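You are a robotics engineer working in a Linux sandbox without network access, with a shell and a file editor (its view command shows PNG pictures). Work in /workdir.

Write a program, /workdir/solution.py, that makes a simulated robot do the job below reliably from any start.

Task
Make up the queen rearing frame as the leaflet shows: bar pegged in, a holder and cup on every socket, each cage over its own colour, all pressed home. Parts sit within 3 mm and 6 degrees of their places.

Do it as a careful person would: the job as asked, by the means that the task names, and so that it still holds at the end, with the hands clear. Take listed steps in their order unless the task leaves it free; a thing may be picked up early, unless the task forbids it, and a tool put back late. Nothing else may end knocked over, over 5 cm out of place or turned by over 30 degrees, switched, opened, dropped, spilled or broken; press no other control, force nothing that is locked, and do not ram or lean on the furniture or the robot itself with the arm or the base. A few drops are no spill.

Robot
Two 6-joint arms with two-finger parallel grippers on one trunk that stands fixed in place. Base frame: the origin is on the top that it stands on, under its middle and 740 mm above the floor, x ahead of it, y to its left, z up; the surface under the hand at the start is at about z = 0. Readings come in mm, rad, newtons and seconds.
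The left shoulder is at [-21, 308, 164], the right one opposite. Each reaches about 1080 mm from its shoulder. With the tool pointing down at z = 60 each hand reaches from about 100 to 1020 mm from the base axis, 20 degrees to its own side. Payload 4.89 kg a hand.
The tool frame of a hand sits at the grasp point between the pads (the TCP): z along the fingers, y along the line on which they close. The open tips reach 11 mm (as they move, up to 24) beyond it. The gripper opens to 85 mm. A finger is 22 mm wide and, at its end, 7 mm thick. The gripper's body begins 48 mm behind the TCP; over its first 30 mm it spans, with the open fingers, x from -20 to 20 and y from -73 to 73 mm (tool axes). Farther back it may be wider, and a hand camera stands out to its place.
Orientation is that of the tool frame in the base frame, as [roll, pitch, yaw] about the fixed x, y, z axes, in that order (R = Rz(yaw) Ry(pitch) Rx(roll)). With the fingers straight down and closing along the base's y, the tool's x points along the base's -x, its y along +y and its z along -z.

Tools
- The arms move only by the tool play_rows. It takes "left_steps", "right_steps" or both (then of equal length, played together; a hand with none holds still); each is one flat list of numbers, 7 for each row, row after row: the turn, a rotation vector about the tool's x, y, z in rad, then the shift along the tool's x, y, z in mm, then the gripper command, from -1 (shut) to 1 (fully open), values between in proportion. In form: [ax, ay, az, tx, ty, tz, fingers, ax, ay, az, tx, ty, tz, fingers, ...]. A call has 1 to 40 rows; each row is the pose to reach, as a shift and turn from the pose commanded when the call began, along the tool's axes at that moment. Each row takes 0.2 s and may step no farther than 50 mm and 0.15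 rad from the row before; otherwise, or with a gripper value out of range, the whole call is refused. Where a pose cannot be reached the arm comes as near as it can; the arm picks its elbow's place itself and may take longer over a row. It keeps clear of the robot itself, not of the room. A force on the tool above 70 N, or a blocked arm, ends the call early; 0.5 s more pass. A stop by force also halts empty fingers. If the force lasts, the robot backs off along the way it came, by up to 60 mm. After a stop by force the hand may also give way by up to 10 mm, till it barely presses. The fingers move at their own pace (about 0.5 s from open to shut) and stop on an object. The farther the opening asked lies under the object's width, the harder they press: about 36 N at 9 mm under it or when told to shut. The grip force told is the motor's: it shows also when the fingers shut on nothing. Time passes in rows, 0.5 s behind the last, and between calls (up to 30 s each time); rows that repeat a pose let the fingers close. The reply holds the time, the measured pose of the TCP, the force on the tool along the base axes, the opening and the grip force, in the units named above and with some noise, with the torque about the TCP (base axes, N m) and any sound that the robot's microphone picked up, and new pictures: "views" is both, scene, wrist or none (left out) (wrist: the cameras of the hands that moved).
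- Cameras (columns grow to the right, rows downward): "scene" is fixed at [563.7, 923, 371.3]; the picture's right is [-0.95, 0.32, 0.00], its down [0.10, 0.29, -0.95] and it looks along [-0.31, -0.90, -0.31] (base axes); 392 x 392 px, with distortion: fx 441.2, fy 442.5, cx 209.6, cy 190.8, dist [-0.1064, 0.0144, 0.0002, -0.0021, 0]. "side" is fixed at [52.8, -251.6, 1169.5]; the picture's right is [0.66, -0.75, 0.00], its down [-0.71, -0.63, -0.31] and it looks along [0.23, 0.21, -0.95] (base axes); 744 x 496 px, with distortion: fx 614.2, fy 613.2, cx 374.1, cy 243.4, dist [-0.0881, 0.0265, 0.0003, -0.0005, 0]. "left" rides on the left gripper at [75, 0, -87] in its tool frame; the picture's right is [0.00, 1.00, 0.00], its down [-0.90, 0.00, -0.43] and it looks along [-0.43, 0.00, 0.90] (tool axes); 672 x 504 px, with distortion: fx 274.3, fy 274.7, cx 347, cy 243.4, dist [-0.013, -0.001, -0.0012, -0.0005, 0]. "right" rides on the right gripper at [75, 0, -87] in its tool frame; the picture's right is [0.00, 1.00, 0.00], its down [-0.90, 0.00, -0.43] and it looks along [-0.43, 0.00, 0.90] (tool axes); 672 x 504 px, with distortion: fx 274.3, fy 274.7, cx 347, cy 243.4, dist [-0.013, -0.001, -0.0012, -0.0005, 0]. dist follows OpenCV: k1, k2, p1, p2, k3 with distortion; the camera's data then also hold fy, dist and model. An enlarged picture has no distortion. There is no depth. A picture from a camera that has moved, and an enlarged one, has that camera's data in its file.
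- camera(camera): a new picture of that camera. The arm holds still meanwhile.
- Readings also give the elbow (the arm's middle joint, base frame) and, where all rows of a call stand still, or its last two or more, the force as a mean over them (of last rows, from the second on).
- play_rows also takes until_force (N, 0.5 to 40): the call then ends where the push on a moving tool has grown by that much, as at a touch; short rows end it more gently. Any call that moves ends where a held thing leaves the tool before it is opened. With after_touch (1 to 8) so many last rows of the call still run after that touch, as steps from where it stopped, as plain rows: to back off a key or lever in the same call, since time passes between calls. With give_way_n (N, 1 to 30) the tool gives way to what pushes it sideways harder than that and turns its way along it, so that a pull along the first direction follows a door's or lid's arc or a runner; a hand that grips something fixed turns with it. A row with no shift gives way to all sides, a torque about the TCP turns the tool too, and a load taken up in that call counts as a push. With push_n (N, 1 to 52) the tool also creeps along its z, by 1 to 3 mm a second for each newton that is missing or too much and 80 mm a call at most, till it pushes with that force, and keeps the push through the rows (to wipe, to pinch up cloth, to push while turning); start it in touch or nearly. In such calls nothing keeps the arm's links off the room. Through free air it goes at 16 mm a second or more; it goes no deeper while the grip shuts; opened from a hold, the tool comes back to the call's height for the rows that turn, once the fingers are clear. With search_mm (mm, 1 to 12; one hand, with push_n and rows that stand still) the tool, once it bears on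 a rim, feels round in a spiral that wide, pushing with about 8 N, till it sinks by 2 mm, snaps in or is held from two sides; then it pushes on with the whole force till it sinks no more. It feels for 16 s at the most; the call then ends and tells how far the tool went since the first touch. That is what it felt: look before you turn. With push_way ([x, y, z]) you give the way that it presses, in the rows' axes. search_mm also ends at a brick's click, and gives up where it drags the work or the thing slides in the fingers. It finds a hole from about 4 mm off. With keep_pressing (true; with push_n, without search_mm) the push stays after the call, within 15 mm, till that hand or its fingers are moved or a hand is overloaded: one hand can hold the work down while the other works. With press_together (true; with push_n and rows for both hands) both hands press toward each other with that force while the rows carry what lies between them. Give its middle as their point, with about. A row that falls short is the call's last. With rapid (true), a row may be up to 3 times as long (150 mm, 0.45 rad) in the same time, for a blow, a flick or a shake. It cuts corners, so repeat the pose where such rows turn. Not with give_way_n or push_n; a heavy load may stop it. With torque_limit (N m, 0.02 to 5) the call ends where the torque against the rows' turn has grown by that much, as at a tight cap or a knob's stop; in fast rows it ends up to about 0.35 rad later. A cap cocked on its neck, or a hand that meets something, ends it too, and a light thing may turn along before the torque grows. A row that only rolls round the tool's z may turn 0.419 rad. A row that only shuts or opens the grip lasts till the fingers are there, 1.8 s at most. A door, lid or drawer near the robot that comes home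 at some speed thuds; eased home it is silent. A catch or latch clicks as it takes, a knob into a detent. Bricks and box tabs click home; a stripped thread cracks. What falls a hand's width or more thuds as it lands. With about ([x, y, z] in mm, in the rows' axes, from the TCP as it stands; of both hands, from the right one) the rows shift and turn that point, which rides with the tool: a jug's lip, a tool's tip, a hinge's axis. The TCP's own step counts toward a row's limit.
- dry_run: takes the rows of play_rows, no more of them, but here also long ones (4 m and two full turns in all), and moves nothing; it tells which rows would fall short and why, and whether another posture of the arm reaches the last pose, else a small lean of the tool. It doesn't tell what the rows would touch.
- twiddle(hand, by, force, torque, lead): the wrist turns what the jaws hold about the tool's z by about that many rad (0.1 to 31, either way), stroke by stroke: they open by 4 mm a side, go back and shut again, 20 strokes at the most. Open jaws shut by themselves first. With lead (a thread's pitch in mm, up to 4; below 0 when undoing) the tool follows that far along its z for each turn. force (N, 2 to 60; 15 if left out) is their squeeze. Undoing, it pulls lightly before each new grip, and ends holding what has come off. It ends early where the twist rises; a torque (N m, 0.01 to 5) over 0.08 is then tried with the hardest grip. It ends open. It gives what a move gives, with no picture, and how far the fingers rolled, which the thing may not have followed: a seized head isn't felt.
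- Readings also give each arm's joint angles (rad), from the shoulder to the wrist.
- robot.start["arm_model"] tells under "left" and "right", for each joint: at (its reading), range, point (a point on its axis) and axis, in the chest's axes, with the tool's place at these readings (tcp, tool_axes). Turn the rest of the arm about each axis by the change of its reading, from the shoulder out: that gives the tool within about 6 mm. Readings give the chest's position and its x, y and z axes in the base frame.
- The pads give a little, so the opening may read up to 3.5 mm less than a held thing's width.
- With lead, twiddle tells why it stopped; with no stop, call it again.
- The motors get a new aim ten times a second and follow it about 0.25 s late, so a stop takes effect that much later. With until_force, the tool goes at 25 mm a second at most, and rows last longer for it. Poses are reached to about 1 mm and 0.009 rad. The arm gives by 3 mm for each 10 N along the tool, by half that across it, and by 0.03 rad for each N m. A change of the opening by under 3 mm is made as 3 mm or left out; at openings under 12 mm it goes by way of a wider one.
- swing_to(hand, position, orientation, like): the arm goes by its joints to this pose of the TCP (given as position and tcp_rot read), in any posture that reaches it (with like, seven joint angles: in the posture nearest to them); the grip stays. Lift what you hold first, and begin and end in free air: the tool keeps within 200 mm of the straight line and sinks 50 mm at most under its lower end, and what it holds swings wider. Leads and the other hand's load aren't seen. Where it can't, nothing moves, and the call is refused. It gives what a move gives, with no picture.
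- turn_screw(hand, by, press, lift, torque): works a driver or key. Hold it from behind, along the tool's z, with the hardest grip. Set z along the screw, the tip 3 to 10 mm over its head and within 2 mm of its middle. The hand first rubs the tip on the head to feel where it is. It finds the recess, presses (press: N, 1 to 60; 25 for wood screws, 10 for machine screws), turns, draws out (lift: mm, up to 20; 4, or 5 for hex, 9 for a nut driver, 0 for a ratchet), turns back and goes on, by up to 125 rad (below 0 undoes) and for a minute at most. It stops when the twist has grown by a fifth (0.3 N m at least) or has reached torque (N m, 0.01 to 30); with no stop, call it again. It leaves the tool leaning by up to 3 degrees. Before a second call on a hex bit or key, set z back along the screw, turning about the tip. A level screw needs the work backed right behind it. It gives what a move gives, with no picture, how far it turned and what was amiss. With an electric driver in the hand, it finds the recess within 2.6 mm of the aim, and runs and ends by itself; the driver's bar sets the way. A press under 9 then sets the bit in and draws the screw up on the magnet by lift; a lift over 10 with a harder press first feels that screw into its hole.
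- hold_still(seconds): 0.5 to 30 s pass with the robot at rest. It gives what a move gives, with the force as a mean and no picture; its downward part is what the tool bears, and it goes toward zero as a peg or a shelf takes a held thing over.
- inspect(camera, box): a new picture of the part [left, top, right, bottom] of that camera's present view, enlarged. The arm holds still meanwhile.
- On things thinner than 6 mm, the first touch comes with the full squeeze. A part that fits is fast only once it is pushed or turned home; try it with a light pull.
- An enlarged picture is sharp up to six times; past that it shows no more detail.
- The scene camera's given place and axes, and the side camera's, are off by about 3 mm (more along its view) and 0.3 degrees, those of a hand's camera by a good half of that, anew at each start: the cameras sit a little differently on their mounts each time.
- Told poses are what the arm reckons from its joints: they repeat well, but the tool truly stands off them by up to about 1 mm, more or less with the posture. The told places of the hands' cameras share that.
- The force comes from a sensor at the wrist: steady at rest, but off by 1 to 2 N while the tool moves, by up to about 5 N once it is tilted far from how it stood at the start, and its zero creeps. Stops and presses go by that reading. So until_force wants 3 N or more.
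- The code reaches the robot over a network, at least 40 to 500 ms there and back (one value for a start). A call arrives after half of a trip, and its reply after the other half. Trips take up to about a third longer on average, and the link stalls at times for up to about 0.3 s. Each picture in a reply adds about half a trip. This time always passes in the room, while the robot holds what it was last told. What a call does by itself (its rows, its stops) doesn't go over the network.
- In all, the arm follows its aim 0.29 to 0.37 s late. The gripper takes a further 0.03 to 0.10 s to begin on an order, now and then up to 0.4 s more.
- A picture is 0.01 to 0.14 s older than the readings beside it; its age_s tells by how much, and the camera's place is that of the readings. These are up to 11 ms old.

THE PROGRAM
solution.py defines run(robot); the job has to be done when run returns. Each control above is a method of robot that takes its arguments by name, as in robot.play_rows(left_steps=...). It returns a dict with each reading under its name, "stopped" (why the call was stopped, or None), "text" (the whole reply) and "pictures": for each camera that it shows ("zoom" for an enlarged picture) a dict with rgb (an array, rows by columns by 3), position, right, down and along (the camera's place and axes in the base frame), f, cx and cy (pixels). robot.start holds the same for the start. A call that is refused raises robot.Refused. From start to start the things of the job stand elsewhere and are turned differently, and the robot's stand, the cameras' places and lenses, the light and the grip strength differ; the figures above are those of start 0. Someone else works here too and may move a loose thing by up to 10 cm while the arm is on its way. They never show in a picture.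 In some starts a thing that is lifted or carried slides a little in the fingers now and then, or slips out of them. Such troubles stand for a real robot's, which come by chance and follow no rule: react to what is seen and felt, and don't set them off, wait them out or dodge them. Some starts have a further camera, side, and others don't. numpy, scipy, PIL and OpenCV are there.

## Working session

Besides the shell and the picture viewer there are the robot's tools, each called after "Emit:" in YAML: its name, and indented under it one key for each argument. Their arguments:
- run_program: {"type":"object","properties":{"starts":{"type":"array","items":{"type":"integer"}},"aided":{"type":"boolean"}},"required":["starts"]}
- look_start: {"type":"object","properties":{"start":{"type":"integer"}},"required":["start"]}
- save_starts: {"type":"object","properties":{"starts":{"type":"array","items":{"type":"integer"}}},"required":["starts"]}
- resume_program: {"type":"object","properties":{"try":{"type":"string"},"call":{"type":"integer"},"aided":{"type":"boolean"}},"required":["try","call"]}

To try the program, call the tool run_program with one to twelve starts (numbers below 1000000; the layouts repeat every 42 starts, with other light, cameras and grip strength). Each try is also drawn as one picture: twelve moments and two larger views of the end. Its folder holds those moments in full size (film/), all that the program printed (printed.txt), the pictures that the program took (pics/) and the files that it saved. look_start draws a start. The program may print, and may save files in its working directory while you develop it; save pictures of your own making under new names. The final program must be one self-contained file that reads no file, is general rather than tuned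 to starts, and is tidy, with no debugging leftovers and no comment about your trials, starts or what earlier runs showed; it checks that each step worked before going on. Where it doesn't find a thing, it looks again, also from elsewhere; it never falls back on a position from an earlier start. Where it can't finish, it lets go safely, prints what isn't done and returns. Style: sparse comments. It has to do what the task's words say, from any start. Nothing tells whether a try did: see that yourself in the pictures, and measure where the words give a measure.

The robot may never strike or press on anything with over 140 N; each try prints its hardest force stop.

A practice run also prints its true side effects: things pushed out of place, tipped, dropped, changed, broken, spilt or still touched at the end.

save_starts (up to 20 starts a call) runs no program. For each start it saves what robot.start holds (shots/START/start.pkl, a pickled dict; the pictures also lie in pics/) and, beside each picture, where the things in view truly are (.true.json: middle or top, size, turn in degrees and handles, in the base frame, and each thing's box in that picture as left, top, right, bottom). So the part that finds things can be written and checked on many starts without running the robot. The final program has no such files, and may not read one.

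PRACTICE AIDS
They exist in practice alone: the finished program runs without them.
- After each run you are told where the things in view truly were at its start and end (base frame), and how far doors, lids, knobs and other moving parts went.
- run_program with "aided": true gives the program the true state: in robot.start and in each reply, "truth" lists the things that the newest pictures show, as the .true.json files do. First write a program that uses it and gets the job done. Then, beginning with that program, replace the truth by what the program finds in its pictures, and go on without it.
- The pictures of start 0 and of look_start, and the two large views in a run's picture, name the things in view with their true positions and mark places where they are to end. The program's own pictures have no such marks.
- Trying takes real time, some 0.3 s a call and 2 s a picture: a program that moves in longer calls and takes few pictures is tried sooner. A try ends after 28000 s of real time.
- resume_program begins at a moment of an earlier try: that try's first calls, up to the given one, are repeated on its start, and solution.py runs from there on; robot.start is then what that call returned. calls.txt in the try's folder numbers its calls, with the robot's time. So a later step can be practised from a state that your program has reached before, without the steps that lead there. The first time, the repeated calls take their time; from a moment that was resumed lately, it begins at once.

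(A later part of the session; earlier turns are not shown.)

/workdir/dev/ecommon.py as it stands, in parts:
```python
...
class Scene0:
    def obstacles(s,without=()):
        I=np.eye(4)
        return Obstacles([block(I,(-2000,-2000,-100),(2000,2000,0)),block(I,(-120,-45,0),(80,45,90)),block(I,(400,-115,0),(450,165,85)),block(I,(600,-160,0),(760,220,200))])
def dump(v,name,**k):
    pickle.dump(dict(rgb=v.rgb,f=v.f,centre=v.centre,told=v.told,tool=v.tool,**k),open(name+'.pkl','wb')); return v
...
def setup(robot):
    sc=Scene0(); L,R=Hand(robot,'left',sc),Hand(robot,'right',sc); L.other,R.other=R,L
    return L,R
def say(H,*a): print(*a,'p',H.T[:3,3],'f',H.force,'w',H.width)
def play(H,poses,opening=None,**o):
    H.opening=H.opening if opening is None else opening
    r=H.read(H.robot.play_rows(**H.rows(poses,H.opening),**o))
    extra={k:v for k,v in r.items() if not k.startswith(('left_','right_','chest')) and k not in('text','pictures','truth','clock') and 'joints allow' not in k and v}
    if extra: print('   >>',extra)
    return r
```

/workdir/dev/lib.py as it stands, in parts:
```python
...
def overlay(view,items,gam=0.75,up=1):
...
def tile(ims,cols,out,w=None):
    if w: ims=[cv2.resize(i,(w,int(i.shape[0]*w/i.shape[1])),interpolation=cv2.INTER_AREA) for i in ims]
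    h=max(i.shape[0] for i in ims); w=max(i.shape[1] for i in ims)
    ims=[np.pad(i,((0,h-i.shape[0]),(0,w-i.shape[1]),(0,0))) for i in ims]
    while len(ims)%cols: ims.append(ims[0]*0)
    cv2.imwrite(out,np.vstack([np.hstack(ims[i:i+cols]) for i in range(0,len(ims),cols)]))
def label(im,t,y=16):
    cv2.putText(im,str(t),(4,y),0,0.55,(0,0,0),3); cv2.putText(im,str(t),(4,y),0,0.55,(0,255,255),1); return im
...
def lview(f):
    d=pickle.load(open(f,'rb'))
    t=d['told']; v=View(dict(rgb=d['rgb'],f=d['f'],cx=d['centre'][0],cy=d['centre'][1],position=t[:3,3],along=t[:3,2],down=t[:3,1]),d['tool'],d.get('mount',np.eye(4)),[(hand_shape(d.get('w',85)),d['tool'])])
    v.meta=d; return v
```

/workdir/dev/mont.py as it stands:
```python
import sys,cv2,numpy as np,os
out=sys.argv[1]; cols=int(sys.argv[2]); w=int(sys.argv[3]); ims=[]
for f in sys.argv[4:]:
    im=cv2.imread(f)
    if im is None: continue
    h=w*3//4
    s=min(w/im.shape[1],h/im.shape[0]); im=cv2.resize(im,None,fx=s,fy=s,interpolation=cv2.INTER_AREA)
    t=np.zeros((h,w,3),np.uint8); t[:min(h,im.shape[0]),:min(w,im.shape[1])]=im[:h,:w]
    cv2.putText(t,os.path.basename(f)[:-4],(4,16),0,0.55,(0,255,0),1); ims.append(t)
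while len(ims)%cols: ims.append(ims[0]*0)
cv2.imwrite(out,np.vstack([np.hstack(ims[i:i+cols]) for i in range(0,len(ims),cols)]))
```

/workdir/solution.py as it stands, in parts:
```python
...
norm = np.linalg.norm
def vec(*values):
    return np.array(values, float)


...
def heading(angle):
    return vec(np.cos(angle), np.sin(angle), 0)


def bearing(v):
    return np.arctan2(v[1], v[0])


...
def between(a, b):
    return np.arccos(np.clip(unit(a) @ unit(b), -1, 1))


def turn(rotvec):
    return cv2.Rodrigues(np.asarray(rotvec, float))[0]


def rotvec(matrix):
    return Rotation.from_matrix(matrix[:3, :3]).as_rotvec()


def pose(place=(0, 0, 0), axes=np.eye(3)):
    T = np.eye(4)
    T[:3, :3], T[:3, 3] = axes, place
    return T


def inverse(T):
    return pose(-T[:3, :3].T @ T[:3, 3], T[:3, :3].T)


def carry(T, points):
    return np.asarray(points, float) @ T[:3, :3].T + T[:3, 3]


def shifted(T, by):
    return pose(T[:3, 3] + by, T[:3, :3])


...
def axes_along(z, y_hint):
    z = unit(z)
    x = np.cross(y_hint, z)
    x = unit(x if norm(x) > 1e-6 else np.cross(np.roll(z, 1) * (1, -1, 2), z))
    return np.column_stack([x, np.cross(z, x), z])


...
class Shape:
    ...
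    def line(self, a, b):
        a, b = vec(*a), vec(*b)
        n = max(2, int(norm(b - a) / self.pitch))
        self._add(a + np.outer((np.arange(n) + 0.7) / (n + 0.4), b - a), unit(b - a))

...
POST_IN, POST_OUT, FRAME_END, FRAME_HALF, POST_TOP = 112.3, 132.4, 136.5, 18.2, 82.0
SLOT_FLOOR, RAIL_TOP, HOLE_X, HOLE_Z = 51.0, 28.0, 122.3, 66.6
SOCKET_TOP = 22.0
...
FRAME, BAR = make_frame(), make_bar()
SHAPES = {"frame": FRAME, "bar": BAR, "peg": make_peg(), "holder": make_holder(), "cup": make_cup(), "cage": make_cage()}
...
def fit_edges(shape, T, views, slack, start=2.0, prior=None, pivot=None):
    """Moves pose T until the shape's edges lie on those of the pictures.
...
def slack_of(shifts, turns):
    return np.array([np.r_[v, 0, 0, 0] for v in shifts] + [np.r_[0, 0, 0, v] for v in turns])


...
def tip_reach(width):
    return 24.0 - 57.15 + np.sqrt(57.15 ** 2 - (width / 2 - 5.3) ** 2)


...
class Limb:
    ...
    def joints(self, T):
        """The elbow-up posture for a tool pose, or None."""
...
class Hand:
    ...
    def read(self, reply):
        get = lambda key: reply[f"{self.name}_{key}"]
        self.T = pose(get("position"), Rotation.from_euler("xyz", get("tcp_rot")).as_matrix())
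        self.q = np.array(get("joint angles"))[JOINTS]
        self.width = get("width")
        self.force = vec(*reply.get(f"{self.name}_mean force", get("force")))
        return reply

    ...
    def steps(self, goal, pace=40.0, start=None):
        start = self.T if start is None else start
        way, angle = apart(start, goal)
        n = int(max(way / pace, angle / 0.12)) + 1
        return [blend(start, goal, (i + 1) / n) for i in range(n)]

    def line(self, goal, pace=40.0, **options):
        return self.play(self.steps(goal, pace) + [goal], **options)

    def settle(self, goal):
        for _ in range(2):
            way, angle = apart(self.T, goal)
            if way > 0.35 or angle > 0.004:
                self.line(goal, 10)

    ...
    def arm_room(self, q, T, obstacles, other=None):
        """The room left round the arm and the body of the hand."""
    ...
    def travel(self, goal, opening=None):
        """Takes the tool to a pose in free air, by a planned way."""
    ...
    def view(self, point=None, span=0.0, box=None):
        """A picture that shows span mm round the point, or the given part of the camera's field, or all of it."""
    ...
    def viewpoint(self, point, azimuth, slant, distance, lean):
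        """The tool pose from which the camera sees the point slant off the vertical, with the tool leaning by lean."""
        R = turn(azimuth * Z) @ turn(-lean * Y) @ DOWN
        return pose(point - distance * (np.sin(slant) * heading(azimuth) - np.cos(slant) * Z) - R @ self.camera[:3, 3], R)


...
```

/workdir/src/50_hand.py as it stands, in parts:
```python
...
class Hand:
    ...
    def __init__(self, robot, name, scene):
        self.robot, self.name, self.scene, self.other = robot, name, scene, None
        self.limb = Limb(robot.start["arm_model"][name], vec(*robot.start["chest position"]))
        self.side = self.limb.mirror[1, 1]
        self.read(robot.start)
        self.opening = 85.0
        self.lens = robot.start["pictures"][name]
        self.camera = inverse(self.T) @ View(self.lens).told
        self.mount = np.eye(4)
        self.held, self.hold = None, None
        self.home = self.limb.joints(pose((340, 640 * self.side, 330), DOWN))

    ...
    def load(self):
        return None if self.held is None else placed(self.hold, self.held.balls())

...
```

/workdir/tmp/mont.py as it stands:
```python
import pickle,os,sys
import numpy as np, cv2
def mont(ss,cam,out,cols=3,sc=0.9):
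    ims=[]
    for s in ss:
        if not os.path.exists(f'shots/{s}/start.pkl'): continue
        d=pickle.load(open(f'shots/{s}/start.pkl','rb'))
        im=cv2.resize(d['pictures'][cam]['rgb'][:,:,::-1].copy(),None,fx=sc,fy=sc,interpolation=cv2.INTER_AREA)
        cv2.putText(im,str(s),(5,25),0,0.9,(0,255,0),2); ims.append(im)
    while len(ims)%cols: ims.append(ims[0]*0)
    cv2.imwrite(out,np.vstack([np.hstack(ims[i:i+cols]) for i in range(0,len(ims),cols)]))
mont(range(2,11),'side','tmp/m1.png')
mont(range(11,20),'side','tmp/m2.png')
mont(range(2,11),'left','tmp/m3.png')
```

View /workdir/tmp/a.png

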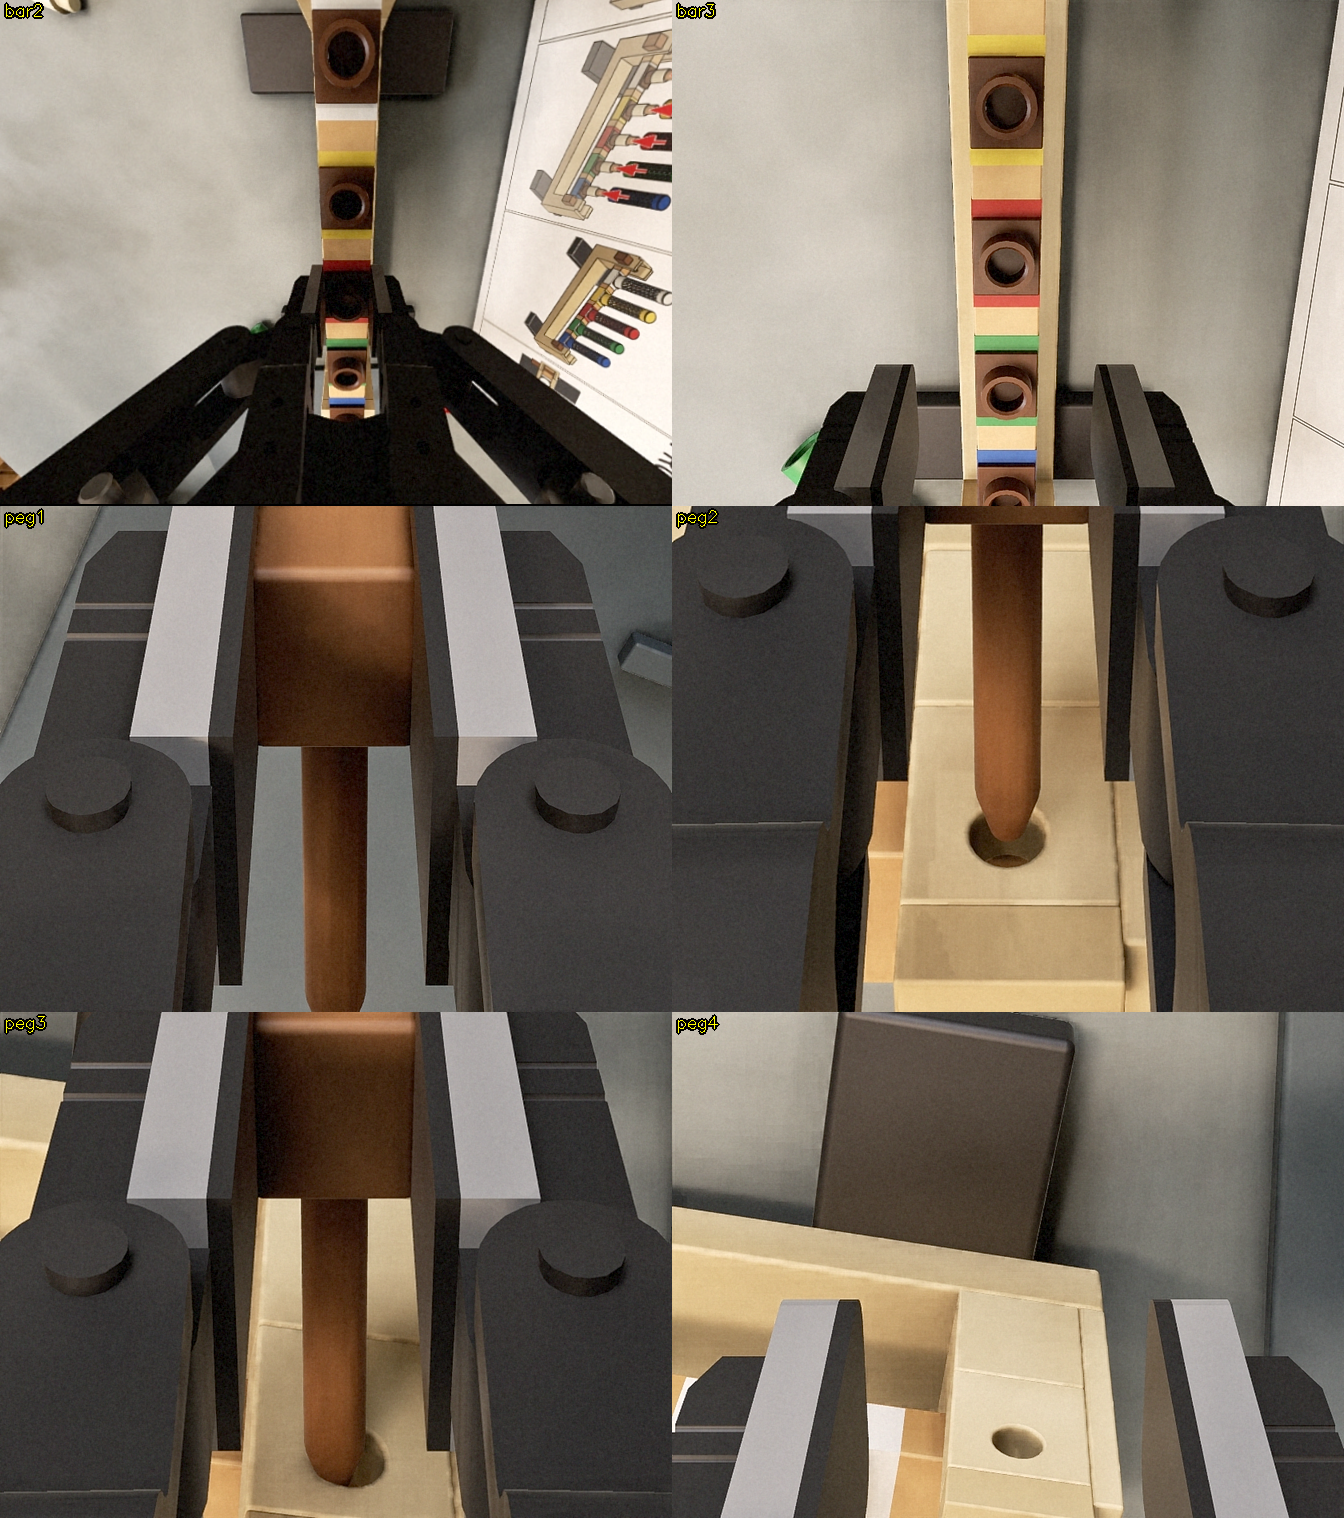

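View /workdir/start0/pics/000_side.png

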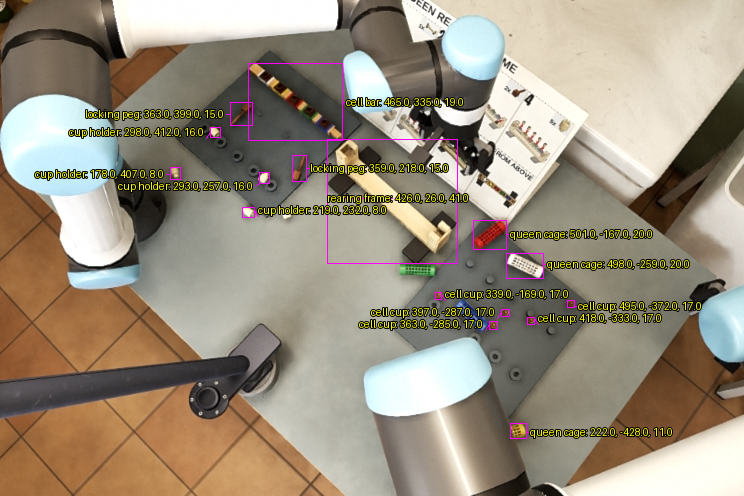

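```bash
cd /workdir && ls shots/0 shots/0/pics && python -c "
import json,glob
seen=set()
for f in glob.glob('shots/0/pics/*.true.json')+glob.glob('shots/0/*.true.json'):
    d=json.load(open(f)); t=d['things'] if isinstance(d,dict) else d
    for x in t:
        k=(x['name'],tuple(x.get('centre',())))
        if k not in seen: seen.add(k); print({a:b for a,b in x.items() if a not in('box',)})
" | cut -c1-260; cat tmp/tab.py; ls runs/007_start0 runs/006_start0 | tr '\n' ' '
```

```text
shots/0:
pics
start.pkl

shots/0/pics:
000_left.json
000_left.png
000_left.true.json
000_right.json
000_right.png
000_right.true.json
000_scene.json
000_scene.png
000_scene.true.json
000_side.json
000_side.png
000_side.true.json
{'name': 'rearing frame', 'centre': [426.0, 26.0, 41.0], 'size': [274.0, 120.0, 82.0], 'yaw': -93.0, 'tilt': 0, 'foot_top_z': [0.0, 82.0]}
{'name': 'cell bar', 'centre': [465.0, 335.0, 19.0], 'size': [264.0, 20.0, 22.0], 'yaw': -90.0, 'tilt': 0, 'foot_top_z': [8.0, 30.0]}
{'name': 'locking peg', 'centre': [359.0, 218.0, 15.0], 'size': [14.0, 59.0, 14.0], 'yaw': -66.0, 'tilt': 0, 'foot_top_z': [8.0, 22.0]}
{'name': 'locking peg', 'centre': [363.0, 399.0, 15.0], 'size': [14.0, 59.0, 14.0], 'yaw': 93.0, 'tilt': 0, 'foot_top_z': [8.0, 22.0]}
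{'name': 'cell cup', 'centre': [363.0, -285.0, 17.0], 'size': [12.0, 12.0, 17.0], 'yaw': 75.0, 'tilt': 0, 'foot_top_z': [8.0, 25.0]}
{'name': 'cell cup', 'centre': [495.0, -372.0, 17.0], 'size': [12.0, 12.0, 17.0], 'yaw': -14.0, 'tilt': 0, 'foot_top_z': [8.0, 25.0]}
{'name': 'cell cup', 'centre': [418.0, -333.0, 17.0], 'size': [12.0, 12.0, 17.0], 'yaw': 64.0, 'tilt': 0, 'foot_top_z': [8.0, 25.0]}
{'name': 'cell cup', 'centre': [397.0, -287.0, 17.0], 'size': [12.0, 12.0, 17.0], 'yaw': 36.0, 'tilt': 0, 'foot_top_z': [8.0, 25.0]}
{'name': 'cell cup', 'centre': [339.0, -169.0, 17.0], 'size': [12.0, 12.0, 17.0], 'yaw': -104.0, 'tilt': 0, 'foot_top_z': [8.0, 25.0]}
{'name': 'cup holder', 'centre': [298.0, 412.0, 16.0], 'size': [16.0, 16.0, 21.0], 'yaw': 66.0, 'tilt': 90, 'foot_top_z': [8.0, 24.0]}
{'name': 'queen cage', 'centre': [498.0, -259.0, 20.0], 'size': [24.0, 24.0, 68.0], 'yaw': -166.0, 'tilt': 90, 'foot_top_z': [6.0, 33.0]}
{'name': 'cup holder', 'centre': [178.0, 407.0, 8.0], 'size': [16.0, 16.0, 21.0], 'yaw': -113.0, 'tilt': 90, 'foot_top_z': [0.0, 16.0]}
{'name': 'queen cage', 'centre': [222.0, -428.0, 11.0], 'size': [24.0, 24.0, 68.0], 'yaw': -124.0, 'tilt': 90, 'foot_top_z': [-5.0, 28.0]}
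{'name': 'cup holder', 'centre': [293.0, 257.0, 16.0], 'size': [16.0, 16.0, 21.0], 'yaw': 12.0, 'tilt': 90, 'foot_top_z': [8.0, 24.0]}
{'name': 'queen cage', 'centre': [501.0, -167.0, 20.0], 'size': [24.0, 24.0, 68.0], 'yaw': -99.0, 'tilt': 89, 'foot_top_z': [4.0, 35.0]}
{'name': 'cup holder', 'centre': [219.0, 232.0, 8.0], 'size': [16.0, 16.0, 21.0], 'yaw': -172.0, 'tilt': 89, 'foot_top_z': [-2.0, 17.0]}
import json,glob,pickle,os
import numpy as np
for s in range(70):
    if not os.path.exists(f'shots/{s}/start.pkl'): continue
    d=pickle.load(open(f'shots/{s}/start.pkl','rb'))
    th={}
    for f in glob.glob(f'shots/{s}/pics/*.true.json'):
        for t in json.load(open(f))['things']:
            th[(t['name'],tuple(t['centre']))]=t
    print('==',s,list(d['pictures']),d['left_position'],d['right_position'],d['chest position'])
    for n in ['rearing frame','cell bar','locking peg','cup holder','cell cup','queen cage']:
        print('  ',n,[(*[int(x) for x in t['centre']],int(t['yaw']),t['tilt']) for (k,_),t in th.items() if k==n], {tuple(t['size']) for (k,_),t in th.items() if k==n} if n in('rearing frame','cell bar') else '')
    o={k for k,_ in th}-set(['rearing frame','cell bar','locking peg','cup holder','cell cup','queen cage'])
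    if o: print(o)
runs/006_start0: bn_side.pkl bn_side.png bn_top.pkl bn_top.png bw_side.pkl bw_side.png bw_top.pkl bw_top.png calls.txt film film.png fn_in.pkl fn_in.png fn_side.pkl fn_side.png fn_top.pkl fn_top.png fw_in.pkl fw_in.png fw_side.pkl fw_side.png fw_top.pkl fw_top.png h_side.pkl h_side.png h_side2.pkl h_side2.png h_top.pkl h_top.png peg_side.pkl peg_side.png peg_top.pkl peg_top.png pics printed.txt solution.py  runs/007_start0: c_side.pkl c_side.png c_top.pkl c_top.png calls.txt film film.png g_side.pkl g_side.png g_side2.pkl g_side2.png g_top.pkl g_top.png gripa-10.pkl gripa-10.png gripa-5.pkl gripa-5.png gripa0.pkl gripa0.png gripa10.pkl gripa10.png gripb-10.pkl gripb-10.png gripb10.pkl gripb10.png gza-10.pkl gza-10.png gza-10.pose gza-5.pkl gza-5.png gza-5.pose gza0.pkl gza0.png gza0.pose gza10.pkl gza10.png gza10.pose gzb-10.pkl gzb-10.png gzb-10.pose gzb10.pkl gzb10.png gzb10.pose matR.pkl matR.png peg_side.pkl peg_side.png peg_top.pkl peg_top.png peg_top2.pkl peg_top2.png pegholes.pkl pegholes.png pics printed.txt solution.py 
```

```bash
cd /workdir && python dev/mont.py tmp/a.png 3 480 runs/007_start0/{c_side,c_top,g_side,g_side2,g_top,matR}.png runs/006_start0/{h_side,h_side2,h_top}.png && python -c "
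import pickle;d=pickle.load(open('shots/0/start.pkl','rb'));print(d.keys())"
```

```text
dict_keys(['stopped', 'text', 'clock', 'left_position', 'left_tcp_rot', 'left_force', 'left_ft_torque', 'left_width', 'left_grip_force', 'left_joint angles', 'left_elbow', 'right_position', 'right_tcp_rot', 'right_force', 'right_ft_torque', 'right_width', 'right_grip_force', 'right_joint angles', 'right_elbow', 'chest position', 'chest axes', 'pictures', 'arm_model'])
```

View /workdir/tmp/a.png

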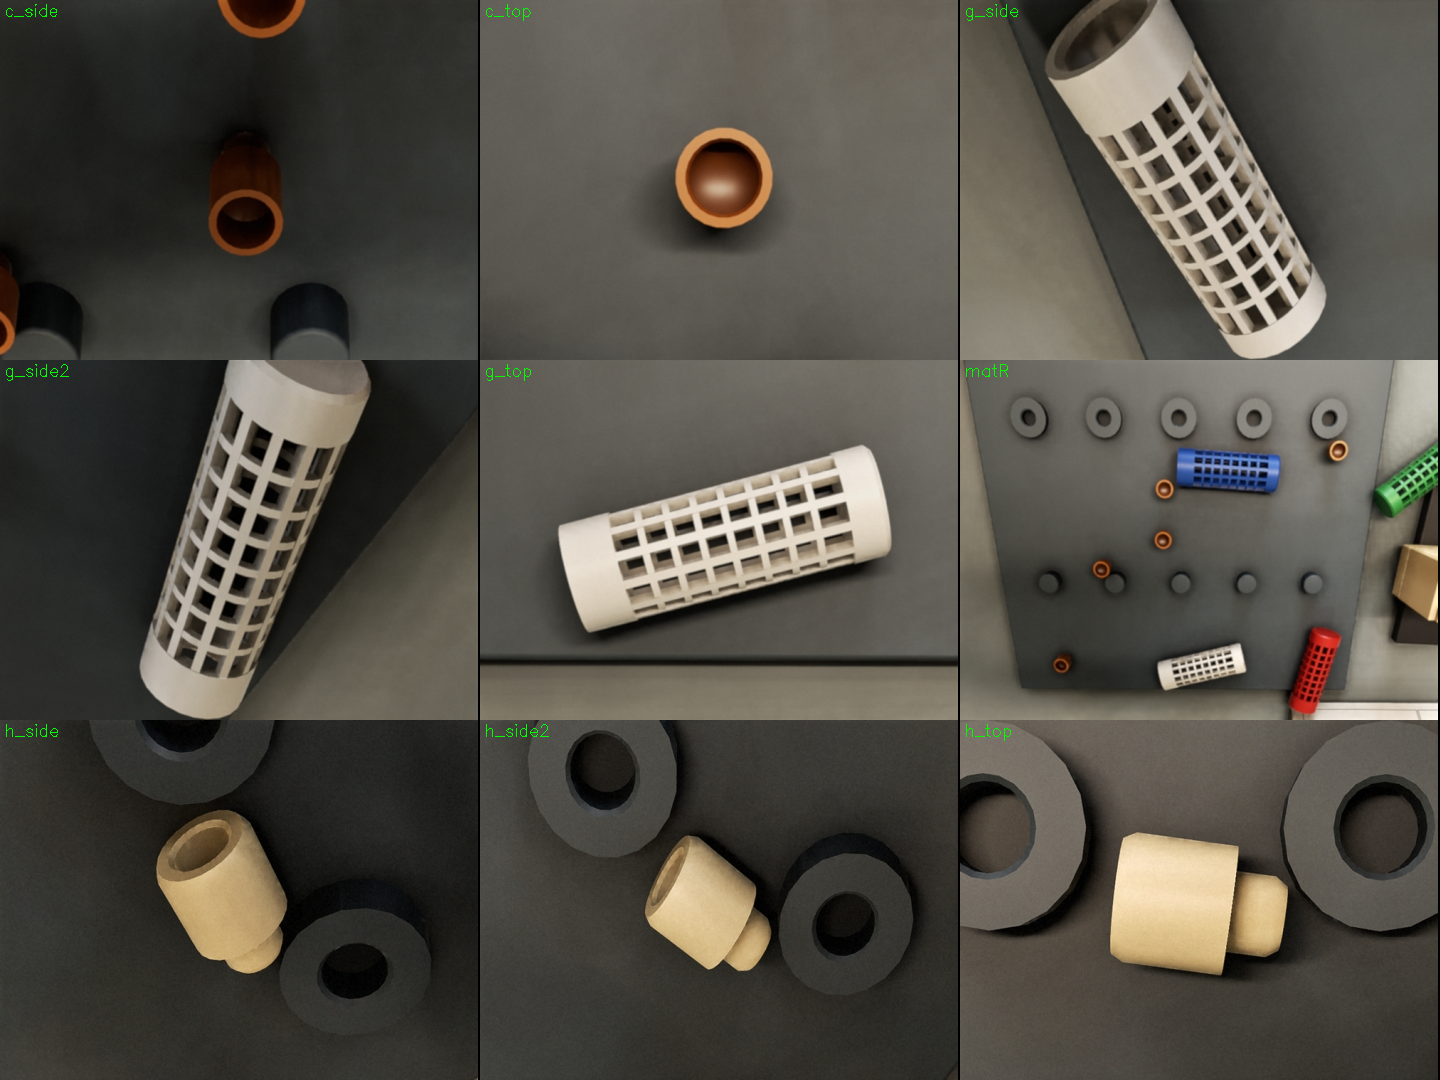

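```bash
cd /workdir && cat >> dev/ecommon.py <<'EOF'
def resume(robot):
    if 'arm_model' not in robot.start:
        s=pickle.load(open('/workdir/shots/0/start.pkl','rb'))
        for k,v in s.items():
            if k in('arm_model','pictures') or k not in robot.start: robot.start[k]=v
        now=dict(robot.start); robot.start.update({k:v for k,v in s.items() if k.endswith(('position','tcp_rot'))})
        L,R=setup(robot); r=robot.hold_still(seconds=0.5); L.read(r); R.read(r); L.opening,R.opening=L.width,R.width
        return L,R
    return setup(robot)
def nudge(H,d,n=4,hold=2,opening=None,**o):
    return play(H,[shifted(H.T,d*(i+1)/n) for i in range(n)]+[shifted(H.T,d)]*hold,opening,**o)
def lying(kind,c,views,half):
    best=[]
    for az in np.arange(0,6.28,0.2):
        a=heading(az); T=pose(c-half*a,axes_along(a,Z))
        T,q=fit_edges(SHAPES[kind],T,views,slack_of(np.eye(3)*(2,2,0.3),[0.1*Z]),2.0,pivot=vec(0,0,half)); best.append((q,az,T))
    best.sort(key=lambda b:-b[0]); print(kind,[(round(q,2),round(bearing(T[:3,2]),2)) for q,_,T in best[:5]]); return best[0][2]
def truths(robot,names,near,r=150):
    t=robot.camera(camera='side').get('truth',[]); t=t['things'] if isinstance(t,dict) else t
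    print('  truth',[(x['name'][-5:],*x['centre'],x['yaw'],x['tilt']) for x in t if x['name'] in names and norm(np.subtract(x['centre'],near))<r])
def side_grasp(P,c,theta,width,lift,high=1):
    a=P[:3,2]; z=-np.cos(theta)*Z-np.sin(theta)*a; x=high*(np.sin(theta)*Z-np.cos(theta)*a); R=np.column_stack([x,np.cross(z,x),z])
    corner=carry(P,(0,0,c)); corner[2]=lift
    return pose(corner+11*high*x-tip_reach(width)*z,R)
EOF
cat > dev/e4.py <<'EOF'
def run(robot):
    print([k for k in robot.start])
    L,R=resume(robot)
    L.mount=pose((-0.09,0.02,1.73),turn(np.radians([-0.16,0.02,-0.12])))
    F=pose((426.3,26.0,0),turn((0,0,np.radians(-92.6))))
    a=heading(np.radians(-66-90)); P=pose(vec(359,218,15)-29.5*a,axes_along(a,Z))
    L.travel(L.viewpoint(vec(359,218,15),0,0,190,-0.2)); v=L.view(vec(359,218,15),90)
    P,q=fit_edges(SHAPES['peg'],P,[v],slack_of(np.eye(3)*(2,2,0.3),[0.05*Z])); print('peg',P[:3,3],P[:3,2],q)
    G=pose(carry(P,(0,0,54))+(tip_reach(14)-5.5)*Z,axes_along(-Z,np.cross(-Z,P[:3,2])))
    L.travel(shifted(G,60*Z),opening=26); L.line(shifted(G,10*Z)); L.settle(shifted(G,10*Z)); play(L,L.steps(G,2),until_force=6); say(L,'down')
    play(L,[L.T]*2,0); say(L,'grip'); hold=inverse(L.T)@P
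    dump(L.view(carry(L.T@hold,(0,0,40)),70),'peg0',w=L.width,T=L.T@hold)
    L.line(shifted(L.T,100*Z))
    dump(L.view(carry(L.T@hold,(0,0,40)),70),'peg1',w=L.width,T=L.T@hold)
    seat=F@pose((-HOLE_X,41-FRAME_HALF,66.2),axes_along(-Y,Z)); goal=seat@inverse(hold); out=seat[:3,2]
    L.travel(shifted(goal,48*out+50*Z)); L.line(shifted(goal,44*out)); L.settle(shifted(goal,44*out)); say(L,'hover'); print(goal[:3,3])
    dump(L.view(carry(L.T@hold,(0,0,10)),60),'peg2',w=L.width,T=L.T@hold)
    for k in range(14):
        nudge(L,-3*out,3); say(L,'in',41-3*k)
        if k%3==2: truths(robot,['rearing frame','locking peg'],(426,100,50))
        if L.force@out>3 and k>3: break
    truths(robot,['rearing frame','locking peg'],(426,100,50))
    play(L,[L.T]*2,26); L.line(shifted(L.T,80*Z)); truths(robot,['rearing frame','locking peg'],(426,100,50))
    c=carry(F,(-HOLE_X,-9,66))
    L.travel(L.viewpoint(c,bearing(F[:3,0]),0,170,-0.3),opening=80); dump(L.view(c,110),'peg3',w=L.width)
EOF
cat src/*.py dev/ecommon.py dev/e4.py > solution.py
```

```text
(no output)
```

Emit:
resume_program:
  try: "010_start0"
  call: 25
  aided: true

```text
start 0: the program crashed; ended at 46 s after 0 calls; force stops 0; side effects: none; picture: runs/011_start0/film.png
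truly, at the start (base frame, mm): rearing frame middle [426.0, 26.0, 41.0], turned -93.0 degrees; cell bar middle [465.0, 335.0, 19.0], turned -90.0 degrees; locking peg middle [359.0, 218.0, 15.0], turned -66.0 degrees; locking peg middle [363.0, 399.0, 15.0], turned 93.0 degrees; cell cup middle [363.0, -285.0, 17.0], turned 75.0 degrees; cell cup middle [495.0, -372.0, 17.0], turned -14.0 degrees; cell cup middle [418.0, -333.0, 17.0], turned 64.0 degrees; cell cup middle [397.0, -287.0, 17.0], turned 36.0 degrees; cell cup middle [339.0, -169.0, 17.0], turned -104.0 degrees; cup holder middle [298.0, 412.0, 16.0], turned 66.0 degrees; queen cage middle [498.0, -259.0, 20.0], turned -166.0 degrees; cup holder middle [178.0, 407.0, 8.0], turned -113.0 degrees; queen cage middle [222.0, -428.0, 11.0], turned -124.0 degrees; cup holder middle [293.0, 257.0, 16.0], turned 12.0 degrees; queen cage middle [501.0, -167.0, 20.0], turned -99.0 degrees; cup holder middle [219.0, 232.0, 8.0], turned -172.0 degrees
truly, at the end (base frame, mm): rearing frame middle [426.0, 26.0, 41.0], turned -93.0 degrees; cell bar middle [426.0, 27.0, 61.0], turned -93.0 degrees; locking peg middle [359.0, 218.0, 15.0], turned -66.0 degrees; locking peg middle [363.0, 399.0, 15.0], turned 93.0 degrees; cell cup middle [363.0, -285.0, 17.0], turned 75.0 degrees; cell cup middle [495.0, -372.0, 17.0], turned -14.0 degrees; cell cup middle [418.0, -333.0, 17.0], turned 64.0 degrees; cell cup middle [397.0, -287.0, 17.0], turned 36.0 degrees; cell cup middle [339.0, -169.0, 17.0], turned -104.0 degrees; cup holder middle [298.0, 412.0, 16.0], turned -15.0 degrees; queen cage middle [498.0, -259.0, 20.0], turned -166.0 degrees; cup holder middle [178.0, 407.0, 8.0], turned -113.0 degrees;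 queen cage middle [222.0, -428.0, 11.0], turned -124.0 degrees; cup holder middle [293.0, 257.0, 16.0], turned -175.0 degrees; queen cage middle [501.0, -167.0, 20.0], turned -99.0 degrees; cup holder middle [219.0, 232.0, 8.0], turned -172.0 degrees
['stopped', 'text', 'clock', 'left_position', 'left_tcp_rot', 'left_force', 'left_ft_torque', 'left_width', 'left_grip_force', 'left_joint angles', 'left_elbow', 'right_position', 'right_tcp_rot', 'right_force', 'right_ft_torque', 'right_width', 'right_grip_force', 'right_joint angles', 'right_elbow', "left joints allow a turn about the tool's z of", 'chest position', 'chest axes', 'truth', 'pictures', 'arm_model']
Traceback (most recent call last):
  File "solution.py", line 763, in run
    L,R=resume(robot)
        ~~~~~~^^^^^^^
  File "solution.py", line 745, in resume
    return setup(robot)
  File "solution.py", line 728, in setup
    sc=Scene0(); L,R=Hand(robot,'left',sc),Hand(robot,'right',sc); L.other,R.other=R,L
                     ~~~~^^^^^^^^^^^^^^^^^
  File "solution.py", line 564, in __init__
    self.lens = robot.start["pictures"][name]
                ~~~~~~~~~~~~~~~~~~~~~~~^^^^^^
KeyError: 'left'
```

```bash
cd /workdir && python - <<'EOF'
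s=open('src/50_hand.py').read()
s=s.replace('self.lens = robot.start["pictures"][name]','self.lens = robot.camera(camera=name)["pictures"][name]').replace("self.opening = 85.0","self.opening = self.width")
open('src/50_hand.py','w').write(s)
s=open('dev/e4.py').read().replace("    print([k for k in robot.start])\n","").replace("resume(robot)","setup(robot)")
open('dev/e4.py','w').write(s)
EOF
cat src/*.py dev/ecommon.py dev/e4.py > solution.py
```

```text
(no output)
```

Emit:
resume_program:
  try: "010_start0"
  call: 25
  aided: true

```text
start 0: the program ran to its end; ended at 105 s after 42 calls; force stops 0; side effects: none; picture: runs/012_start0/film.png
truly, at the start (base frame, mm): rearing frame middle [426.0, 26.0, 41.0], turned -93.0 degrees; cell bar middle [465.0, 335.0, 19.0], turned -90.0 degrees; locking peg middle [359.0, 218.0, 15.0], turned -66.0 degrees; locking peg middle [363.0, 399.0, 15.0], turned 93.0 degrees; cell cup middle [363.0, -285.0, 17.0], turned 75.0 degrees; cell cup middle [495.0, -372.0, 17.0], turned -14.0 degrees; cell cup middle [418.0, -333.0, 17.0], turned 64.0 degrees; cell cup middle [397.0, -287.0, 17.0], turned 36.0 degrees; cell cup middle [339.0, -169.0, 17.0], turned -104.0 degrees; cup holder middle [298.0, 412.0, 16.0], turned 66.0 degrees; queen cage middle [498.0, -259.0, 20.0], turned -166.0 degrees; cup holder middle [178.0, 407.0, 8.0], turned -113.0 degrees; queen cage middle [222.0, -428.0, 11.0], turned -124.0 degrees; cup holder middle [293.0, 257.0, 16.0], turned 12.0 degrees; queen cage middle [501.0, -167.0, 20.0], turned -99.0 degrees; cup holder middle [219.0, 232.0, 8.0], turned -172.0 degrees
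truly, at the end (base frame, mm): rearing frame middle [426.0, 26.0, 41.0], turned -93.0 degrees; cell bar middle [426.0, 27.0, 61.0], turned -93.0 degrees; locking peg middle [423.0, 148.0, 66.0], turned -93.0 degrees; locking peg middle [363.0, 399.0, 15.0], turned 93.0 degrees; cell cup middle [363.0, -285.0, 17.0], turned 75.0 degrees; cell cup middle [495.0, -372.0, 17.0], turned -14.0 degrees; cell cup middle [418.0, -333.0, 17.0], turned 64.0 degrees; cell cup middle [397.0, -287.0, 17.0], turned 36.0 degrees; cell cup middle [339.0, -169.0, 17.0], turned -104.0 degrees; cup holder middle [298.0, 412.0, 16.0], turned -15.0 degrees; queen cage middle [498.0, -259.0, 20.0], turned -166.0 degrees; cup holder middle [178.0, 407.0, 8.0], turned -113.0 degrees; queen cage middle [222.0, -428.0, 11.0], turned -124.0 degrees; cup holder middle [293.0, 257.0, 16.0], turned -176.0 degrees; queen cage middle [501.0, -167.0, 20.0], turned -99.0 degrees; cup holder middle [219.0, 232.0, 8.0], turned -172.0 degrees
peg [386.04 229.87  14.96] [-0.92 -0.4   0.  ] 0.7176637837957334
down p [336.  208.3  33.4] f [-0.8  0.2  0. ] w 25.9
grip p [335.9 208.3  33.4] f [-0.44  0.53  0.04] w 14.0
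hover p [356.  152.4  83.9] f [-0.6  0.7 -0.2] w 14.0
[400.12 149.99  84.64]
in 41 p [359.4 152.4  83.8] f [-0.92 -0.03 -0.57] w 14.0
in 38 p [362.9 152.3  84.1] f [-0.56  0.79  0.57] w 14.0
in 35 p [365.5 151.3  83.9] f [-1.04  0.32  0.43] w 14.0
  truth [('frame', 426.0, 26.0, 41.0, -93.0, 0), ('g peg', 390.0, 150.0, 66.0, -93.0, 0)]
in 32 p [368.  151.6  83.9] f [-1.17  0.46 -0.82] w 14.0
in 29 p [370.9 151.6  83.9] f [-0.94  1.27 -0.12] w 14.0
in 26 p [374.4 151.5  83.9] f [-0.39  0.14  0.02] w 14.0
  truth [('frame', 426.0, 26.0, 41.0, -93.0, 0), ('g peg', 399.0, 150.0, 65.0, -93.0, 0)]
in 23 p [377.9 151.2  83.8] f [-0.23  0.96 -0.37] w 14.0
in 20 p [380.  150.6  83.8] f [-0.48  0.77  0.24] w 14.0
in 17 p [382.9 150.6  83.7] f [-0.28  0.67  0.47] w 14.0
  truth [('frame', 426.0, 26.0, 41.0, -93.0, 0), ('g peg', 407.0, 149.0, 66.0, -93.0, 0)]
in 14 p [386.  150.6  83.7] f [-0.49  0.31 -0.3 ] w 14.0
in 11 p [389.3 150.7  83.8] f [-0.55  0.24 -0.28] w 14.0
in 8 p [392.8 150.7  83.9] f [-0.51  0.75 -0.17] w 14.0
  truth [('frame', 426.0, 26.0, 41.0, -93.0, 0), ('g peg', 417.0, 149.0, 66.0, -93.0, 0)]
in 5 p [395.7 150.3  83.7] f [-0.47  0.12 -0.33] w 14.0
in 2 p [398.4 149.6  83.9] f [-0.6   0.65 -0.88] w 14.0
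  truth [('frame', 426.0, 26.0, 41.0, -93.0, 0), ('g peg', 423.0, 148.0, 66.0, -93.0, 0)]
  truth [('frame', 426.0, 26.0, 41.0, -93.0, 0), ('g peg', 423.0, 148.0, 66.0, -93.0, 2)]
```

```bash
cd /workdir && python -c "
import sys; sys.path.insert(0,'dev')
from lib import *
ims=[]
for n in ['peg0','peg1','peg2','peg3']:
    v=lview(f'runs/012_start0/{n}.pkl'); ims.append(label(overlay(v,[(SHAPES['peg'],v.meta['T'])] if 'T' in v.meta else []),n))
tile(ims,2,'tmp/a.png',672)
"; tail -12 runs/012_start0/calls.txt
```

```text
56 88.8 s play_rows
57 90.7 s play_rows
58 92.6 s play_rows
59 92.8 s camera
60 94.8 s play_rows
61 96.7 s play_rows
62 96.9 s camera
63 98.5 s play_rows
64 100.2 s play_rows
65 100.5 s camera
66 104.7 s play_rows
67 104.9 s inspect
```

View /workdir/tmp/a.png

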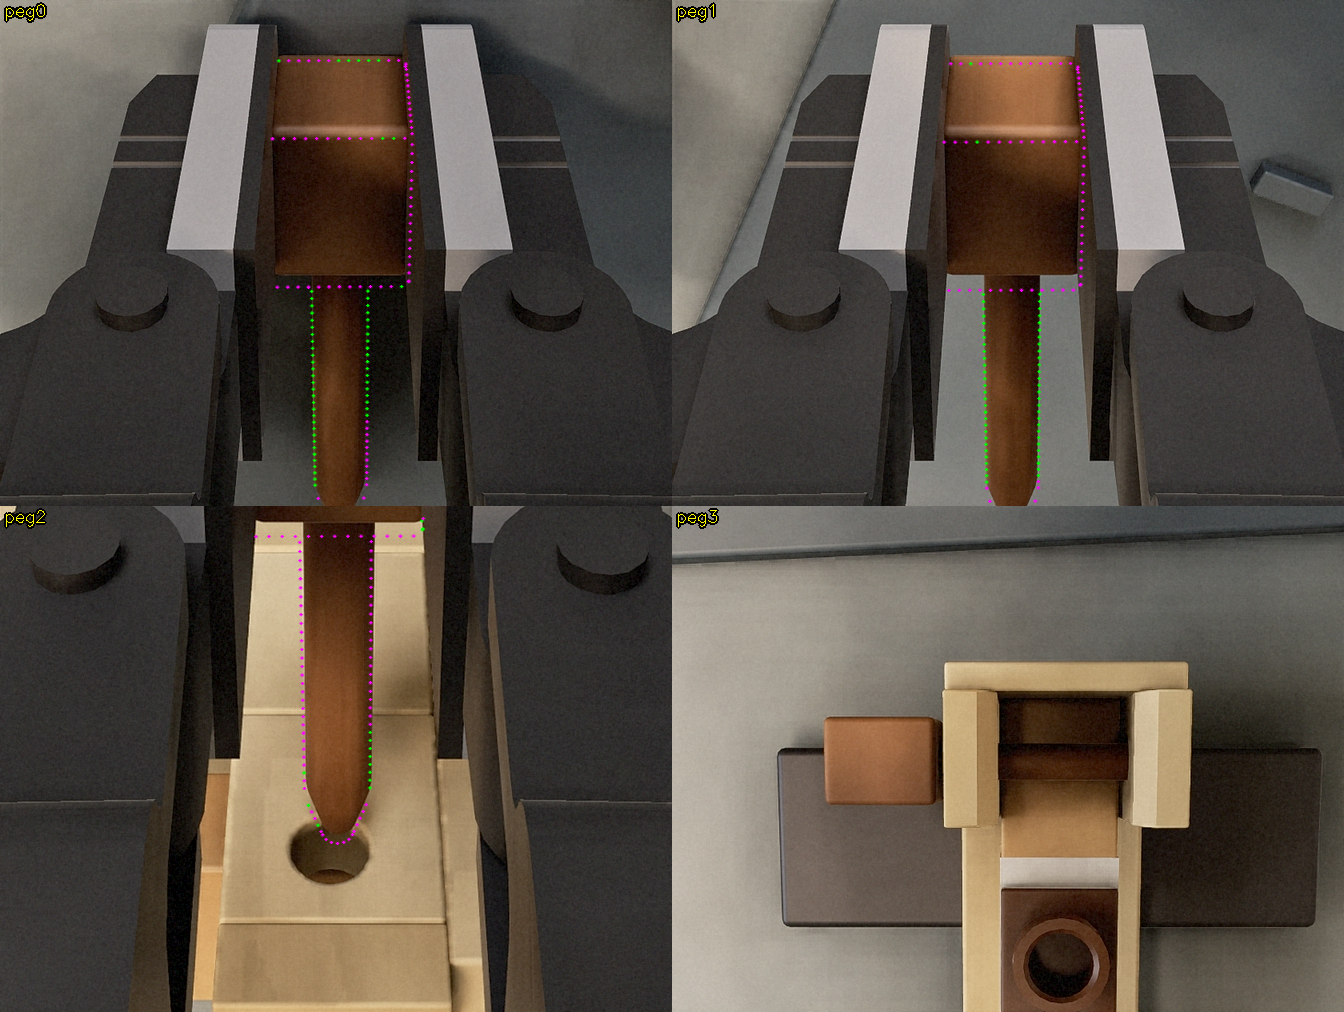

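```bash
cd /workdir && cat >> dev/ecommon.py <<'EOF'
def best_place(H,seat,hold,prefer):
    ob=H.scene.obstacles(); out=[]
    for az in np.arange(0,6.28,0.13):
        G=seat@pose(axes=turn(az*Z))@inverse(hold); q=H.limb.joints(G); q2=H.limb.joints(shifted(G,60*Z))
        if q is None or q2 is None or H.arm_room(q,G,ob)<5: continue
        out.append((between(-G[:3,2]*(1,1,0),prefer) if abs(G[2,2])<0.99 else abs(q[5]),az,G))
    out.sort(key=lambda o:o[0]); return out[0][2]
def two_views(H,c,span):
    vs=[]
    for az,sl in((0,0),(0,0.7)):
        H.travel(H.viewpoint(c,az,sl,190,sl-0.2)); vs.append(H.view(c,span))
    return vs
def take(H,G,opening,close):
    back=-G[:3,2]
    H.travel(shifted(G,60*back),opening=opening); H.line(shifted(G,10*back)); H.settle(shifted(G,10*back)); play(H,H.steps(G,2),until_force=6); say(H,'down')
    play(H,[H.T]*2,close); say(H,'grip')
def push_log(H,robot,name,kind,goal,hold,start,n,limit):
    H.travel(shifted(goal,(start+40)*Z)); H.line(shifted(goal,start*Z)); H.settle(shifted(goal,start*Z)); say(H,'hover'); print(goal[:3,3])
    dump(H.view(carry(H.T@hold,(0,0,5)),70),kind+'_hover',w=H.width,T=H.T@hold)
    for k in range(n):
        r=nudge(H,-2*Z,2,3); print('  cmd',start-2*k-2,'d',(H.T[:3,3]-goal[:3,3]),'f',H.force,'w',H.width)
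        if H.force[2]>limit: break
    truths(robot,[name,'rearing frame'],(426,26,70),110)
    dump(H.view(carry(H.T@hold,(0,0,5)),70),kind+'_in',w=H.width,T=H.T@hold)
    nudge(H,Z*min(H.force[2]*0.2,8),2); say(H,'eased')
    play(H,[H.T]*2,H.width+8); H.line(shifted(H.T,-50*H.T[:3,2])); truths(robot,[name,'rearing frame'],(426,26,70),110)
EOF
cat > dev/e5.py <<'EOF'
def run(robot):
    L,R=setup(robot); L.opening=0
    L.mount=pose((-0.09,0.02,1.73),turn(np.radians([-0.16,0.02,-0.12])))
    F=pose((426.3,26.0,0),turn((0,0,np.radians(-92.6)))); out=-F[:3,1]
    for k in range(6):
        nudge(L,-1*out,1,3); say(L,'in',k); truths(robot,['rearing frame','locking peg'],(426,100,50))
    play(L,[L.T]*2,26); L.line(shifted(L.T,80*Z))
    c=carry(F,(-HOLE_X,-9,66))
    L.travel(L.viewpoint(c,bearing(F[:3,0]),0,170,-0.3),opening=80); dump(L.view(c,110),'peg3',w=L.width)
    vs=two_views(L,F[:3,3]+60*Z,300); B,q=fit_edges(BAR,F@pose((0,0,50)),vs,slack_of(np.eye(3)*3,[0.03*Z]),4); print('bar',B[:3,3],np.degrees(rotvec(B)),q)
    c=vec(219,232,8); vs=two_views(L,c,60); P=lying('holder',c,vs,10.5); print(P[:3,3],P[:3,2])
    G=side_grasp(P,17,np.radians(45),16,1.5)
    if L.limb.joints(G) is None: print('unreachable'); return
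    take(L,G,26,0); hold=inverse(L.T)@P; dump(L.view(carry(P,(0,0,10)),60),'holder0',w=L.width,T=L.T@hold)
    L.line(shifted(L.T,100*Z)); dump(L.view(carry(L.T@hold,(0,0,10)),60),'holder1',w=L.width,T=L.T@hold)
    goal=best_place(L,B@pose((-44,0,SOCKET_TOP-6.5)),hold,-X)
    push_log(L,robot,'cup holder','holder',goal,hold,12,12,35)
EOF
cat src/*.py dev/ecommon.py dev/e5.py > solution.py
```

```text
(no output)
```

Emit:
resume_program:
  try: "012_start0"
  call: 62
  aided: true

```text
start 0: the program crashed; ended at 128 s after 24 calls; force stops 0; side effects: none; picture: runs/013_start0/film.png
truly, at the start (base frame, mm): rearing frame middle [426.0, 26.0, 41.0], turned -93.0 degrees; cell bar middle [465.0, 335.0, 19.0], turned -90.0 degrees; locking peg middle [359.0, 218.0, 15.0], turned -66.0 degrees; locking peg middle [363.0, 399.0, 15.0], turned 93.0 degrees; cell cup middle [363.0, -285.0, 17.0], turned 75.0 degrees; cell cup middle [495.0, -372.0, 17.0], turned -14.0 degrees; cell cup middle [418.0, -333.0, 17.0], turned 64.0 degrees; cell cup middle [397.0, -287.0, 17.0], turned 36.0 degrees; cell cup middle [339.0, -169.0, 17.0], turned -104.0 degrees; cup holder middle [298.0, 412.0, 16.0], turned 66.0 degrees; queen cage middle [498.0, -259.0, 20.0], turned -166.0 degrees; cup holder middle [178.0, 407.0, 8.0], turned -113.0 degrees; queen cage middle [222.0, -428.0, 11.0], turned -124.0 degrees; cup holder middle [293.0, 257.0, 16.0], turned 12.0 degrees; queen cage middle [501.0, -167.0, 20.0], turned -99.0 degrees; cup holder middle [219.0, 232.0, 8.0], turned -172.0 degrees
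truly, at the end (base frame, mm): rearing frame middle [428.0, 26.0, 41.0], turned -93.0 degrees; cell bar middle [427.0, 27.0, 61.0], turned -94.0 degrees; locking peg middle [428.0, 148.0, 66.0], turned -93.0 degrees; locking peg middle [363.0, 399.0, 15.0], turned 93.0 degrees; cell cup middle [363.0, -285.0, 17.0], turned 75.0 degrees; cell cup middle [495.0, -372.0, 17.0], turned -14.0 degrees; cell cup middle [418.0, -333.0, 17.0], turned 64.0 degrees; cell cup middle [397.0, -287.0, 17.0], turned 36.0 degrees; cell cup middle [339.0, -169.0, 17.0], turned -104.0 degrees; cup holder middle [298.0, 412.0, 16.0], turned -15.0 degrees; queen cage middle [498.0, -259.0, 20.0], turned -166.0 degrees; cup holder middle [178.0, 407.0, 8.0], turned -113.0 degrees; queen cage middle [222.0, -428.0, 11.0], turned -124.0 degrees; cup holder middle [293.0, 257.0, 16.0], turned -176.0 degrees; queen cage middle [501.0, -167.0, 20.0], turned -99.0 degrees; cup holder middle [219.0, 232.0, 8.0], turned -172.0 degrees
in 0 p [399.6 149.9  83.9] f [-0.12  0.23 -0.4 ] w 14.0
  truth [('frame', 426.0, 26.0, 41.0, -93.0, 0), ('g peg', 424.0, 149.0, 66.0, -93.0, 0)]
in 1 p [399.6 149.9  83.9] f [-0.04  0.24 -0.35] w 14.0
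  truth [('frame', 426.0, 26.0, 41.0, -93.0, 0), ('g peg', 424.0, 149.0, 66.0, -93.0, 0)]
in 2 p [400.4 150.1  83.9] f [-2.74 -1.03 -0.16] w 14.0
  truth [('frame', 426.0, 26.0, 41.0, -93.0, 0), ('g peg', 425.0, 149.0, 66.0, -93.0, 0)]
in 3 p [402.  150.   83.9] f [-3.38  0.23  0.06] w 14.0
  truth [('frame', 427.0, 26.0, 41.0, -93.0, 0), ('g peg', 426.0, 149.0, 66.0, -93.0, 0)]
in 4 p [402.3 149.9  83.8] f [-3.25  1.34 -0.01] w 14.0
  truth [('frame', 427.0, 26.0, 41.0, -93.0, 0), ('g peg', 427.0, 149.0, 66.0, -93.0, 0)]
in 5 p [403.4 149.6  83.9] f [-3.53  1.33  0.73] w 14.0
  truth [('frame', 428.0, 26.0, 41.0, -93.0, 0), ('g peg', 428.0, 148.0, 66.0, -93.0, 0)]
bar [427.57  26.37  49.3 ] [ -0.    -0.   -93.41] 0.526511424470463
Traceback (most recent call last):
  File "solution.py", line 797, in run
    c=vec(219,232,8); vs=two_views(L,c,60); P=lying('holder',c,vs,10.5); print(P[:3,3],P[:3,2])
                         ~~~~~~~~~^^^^^^^^
  File "solution.py", line 771, in two_views
    H.travel(H.viewpoint(c,az,sl,190,sl-0.2)); vs.append(H.view(c,span))
    ~~~~~~~~^^^^^^^^^^^^^^^^^^^^^^^^^^^^^^^^^
  File "solution.py", line 676, in travel
    raise Setback(f"out of the {self.name} arm's reach")
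<run_path>.Setback: out of the left arm's reach
```

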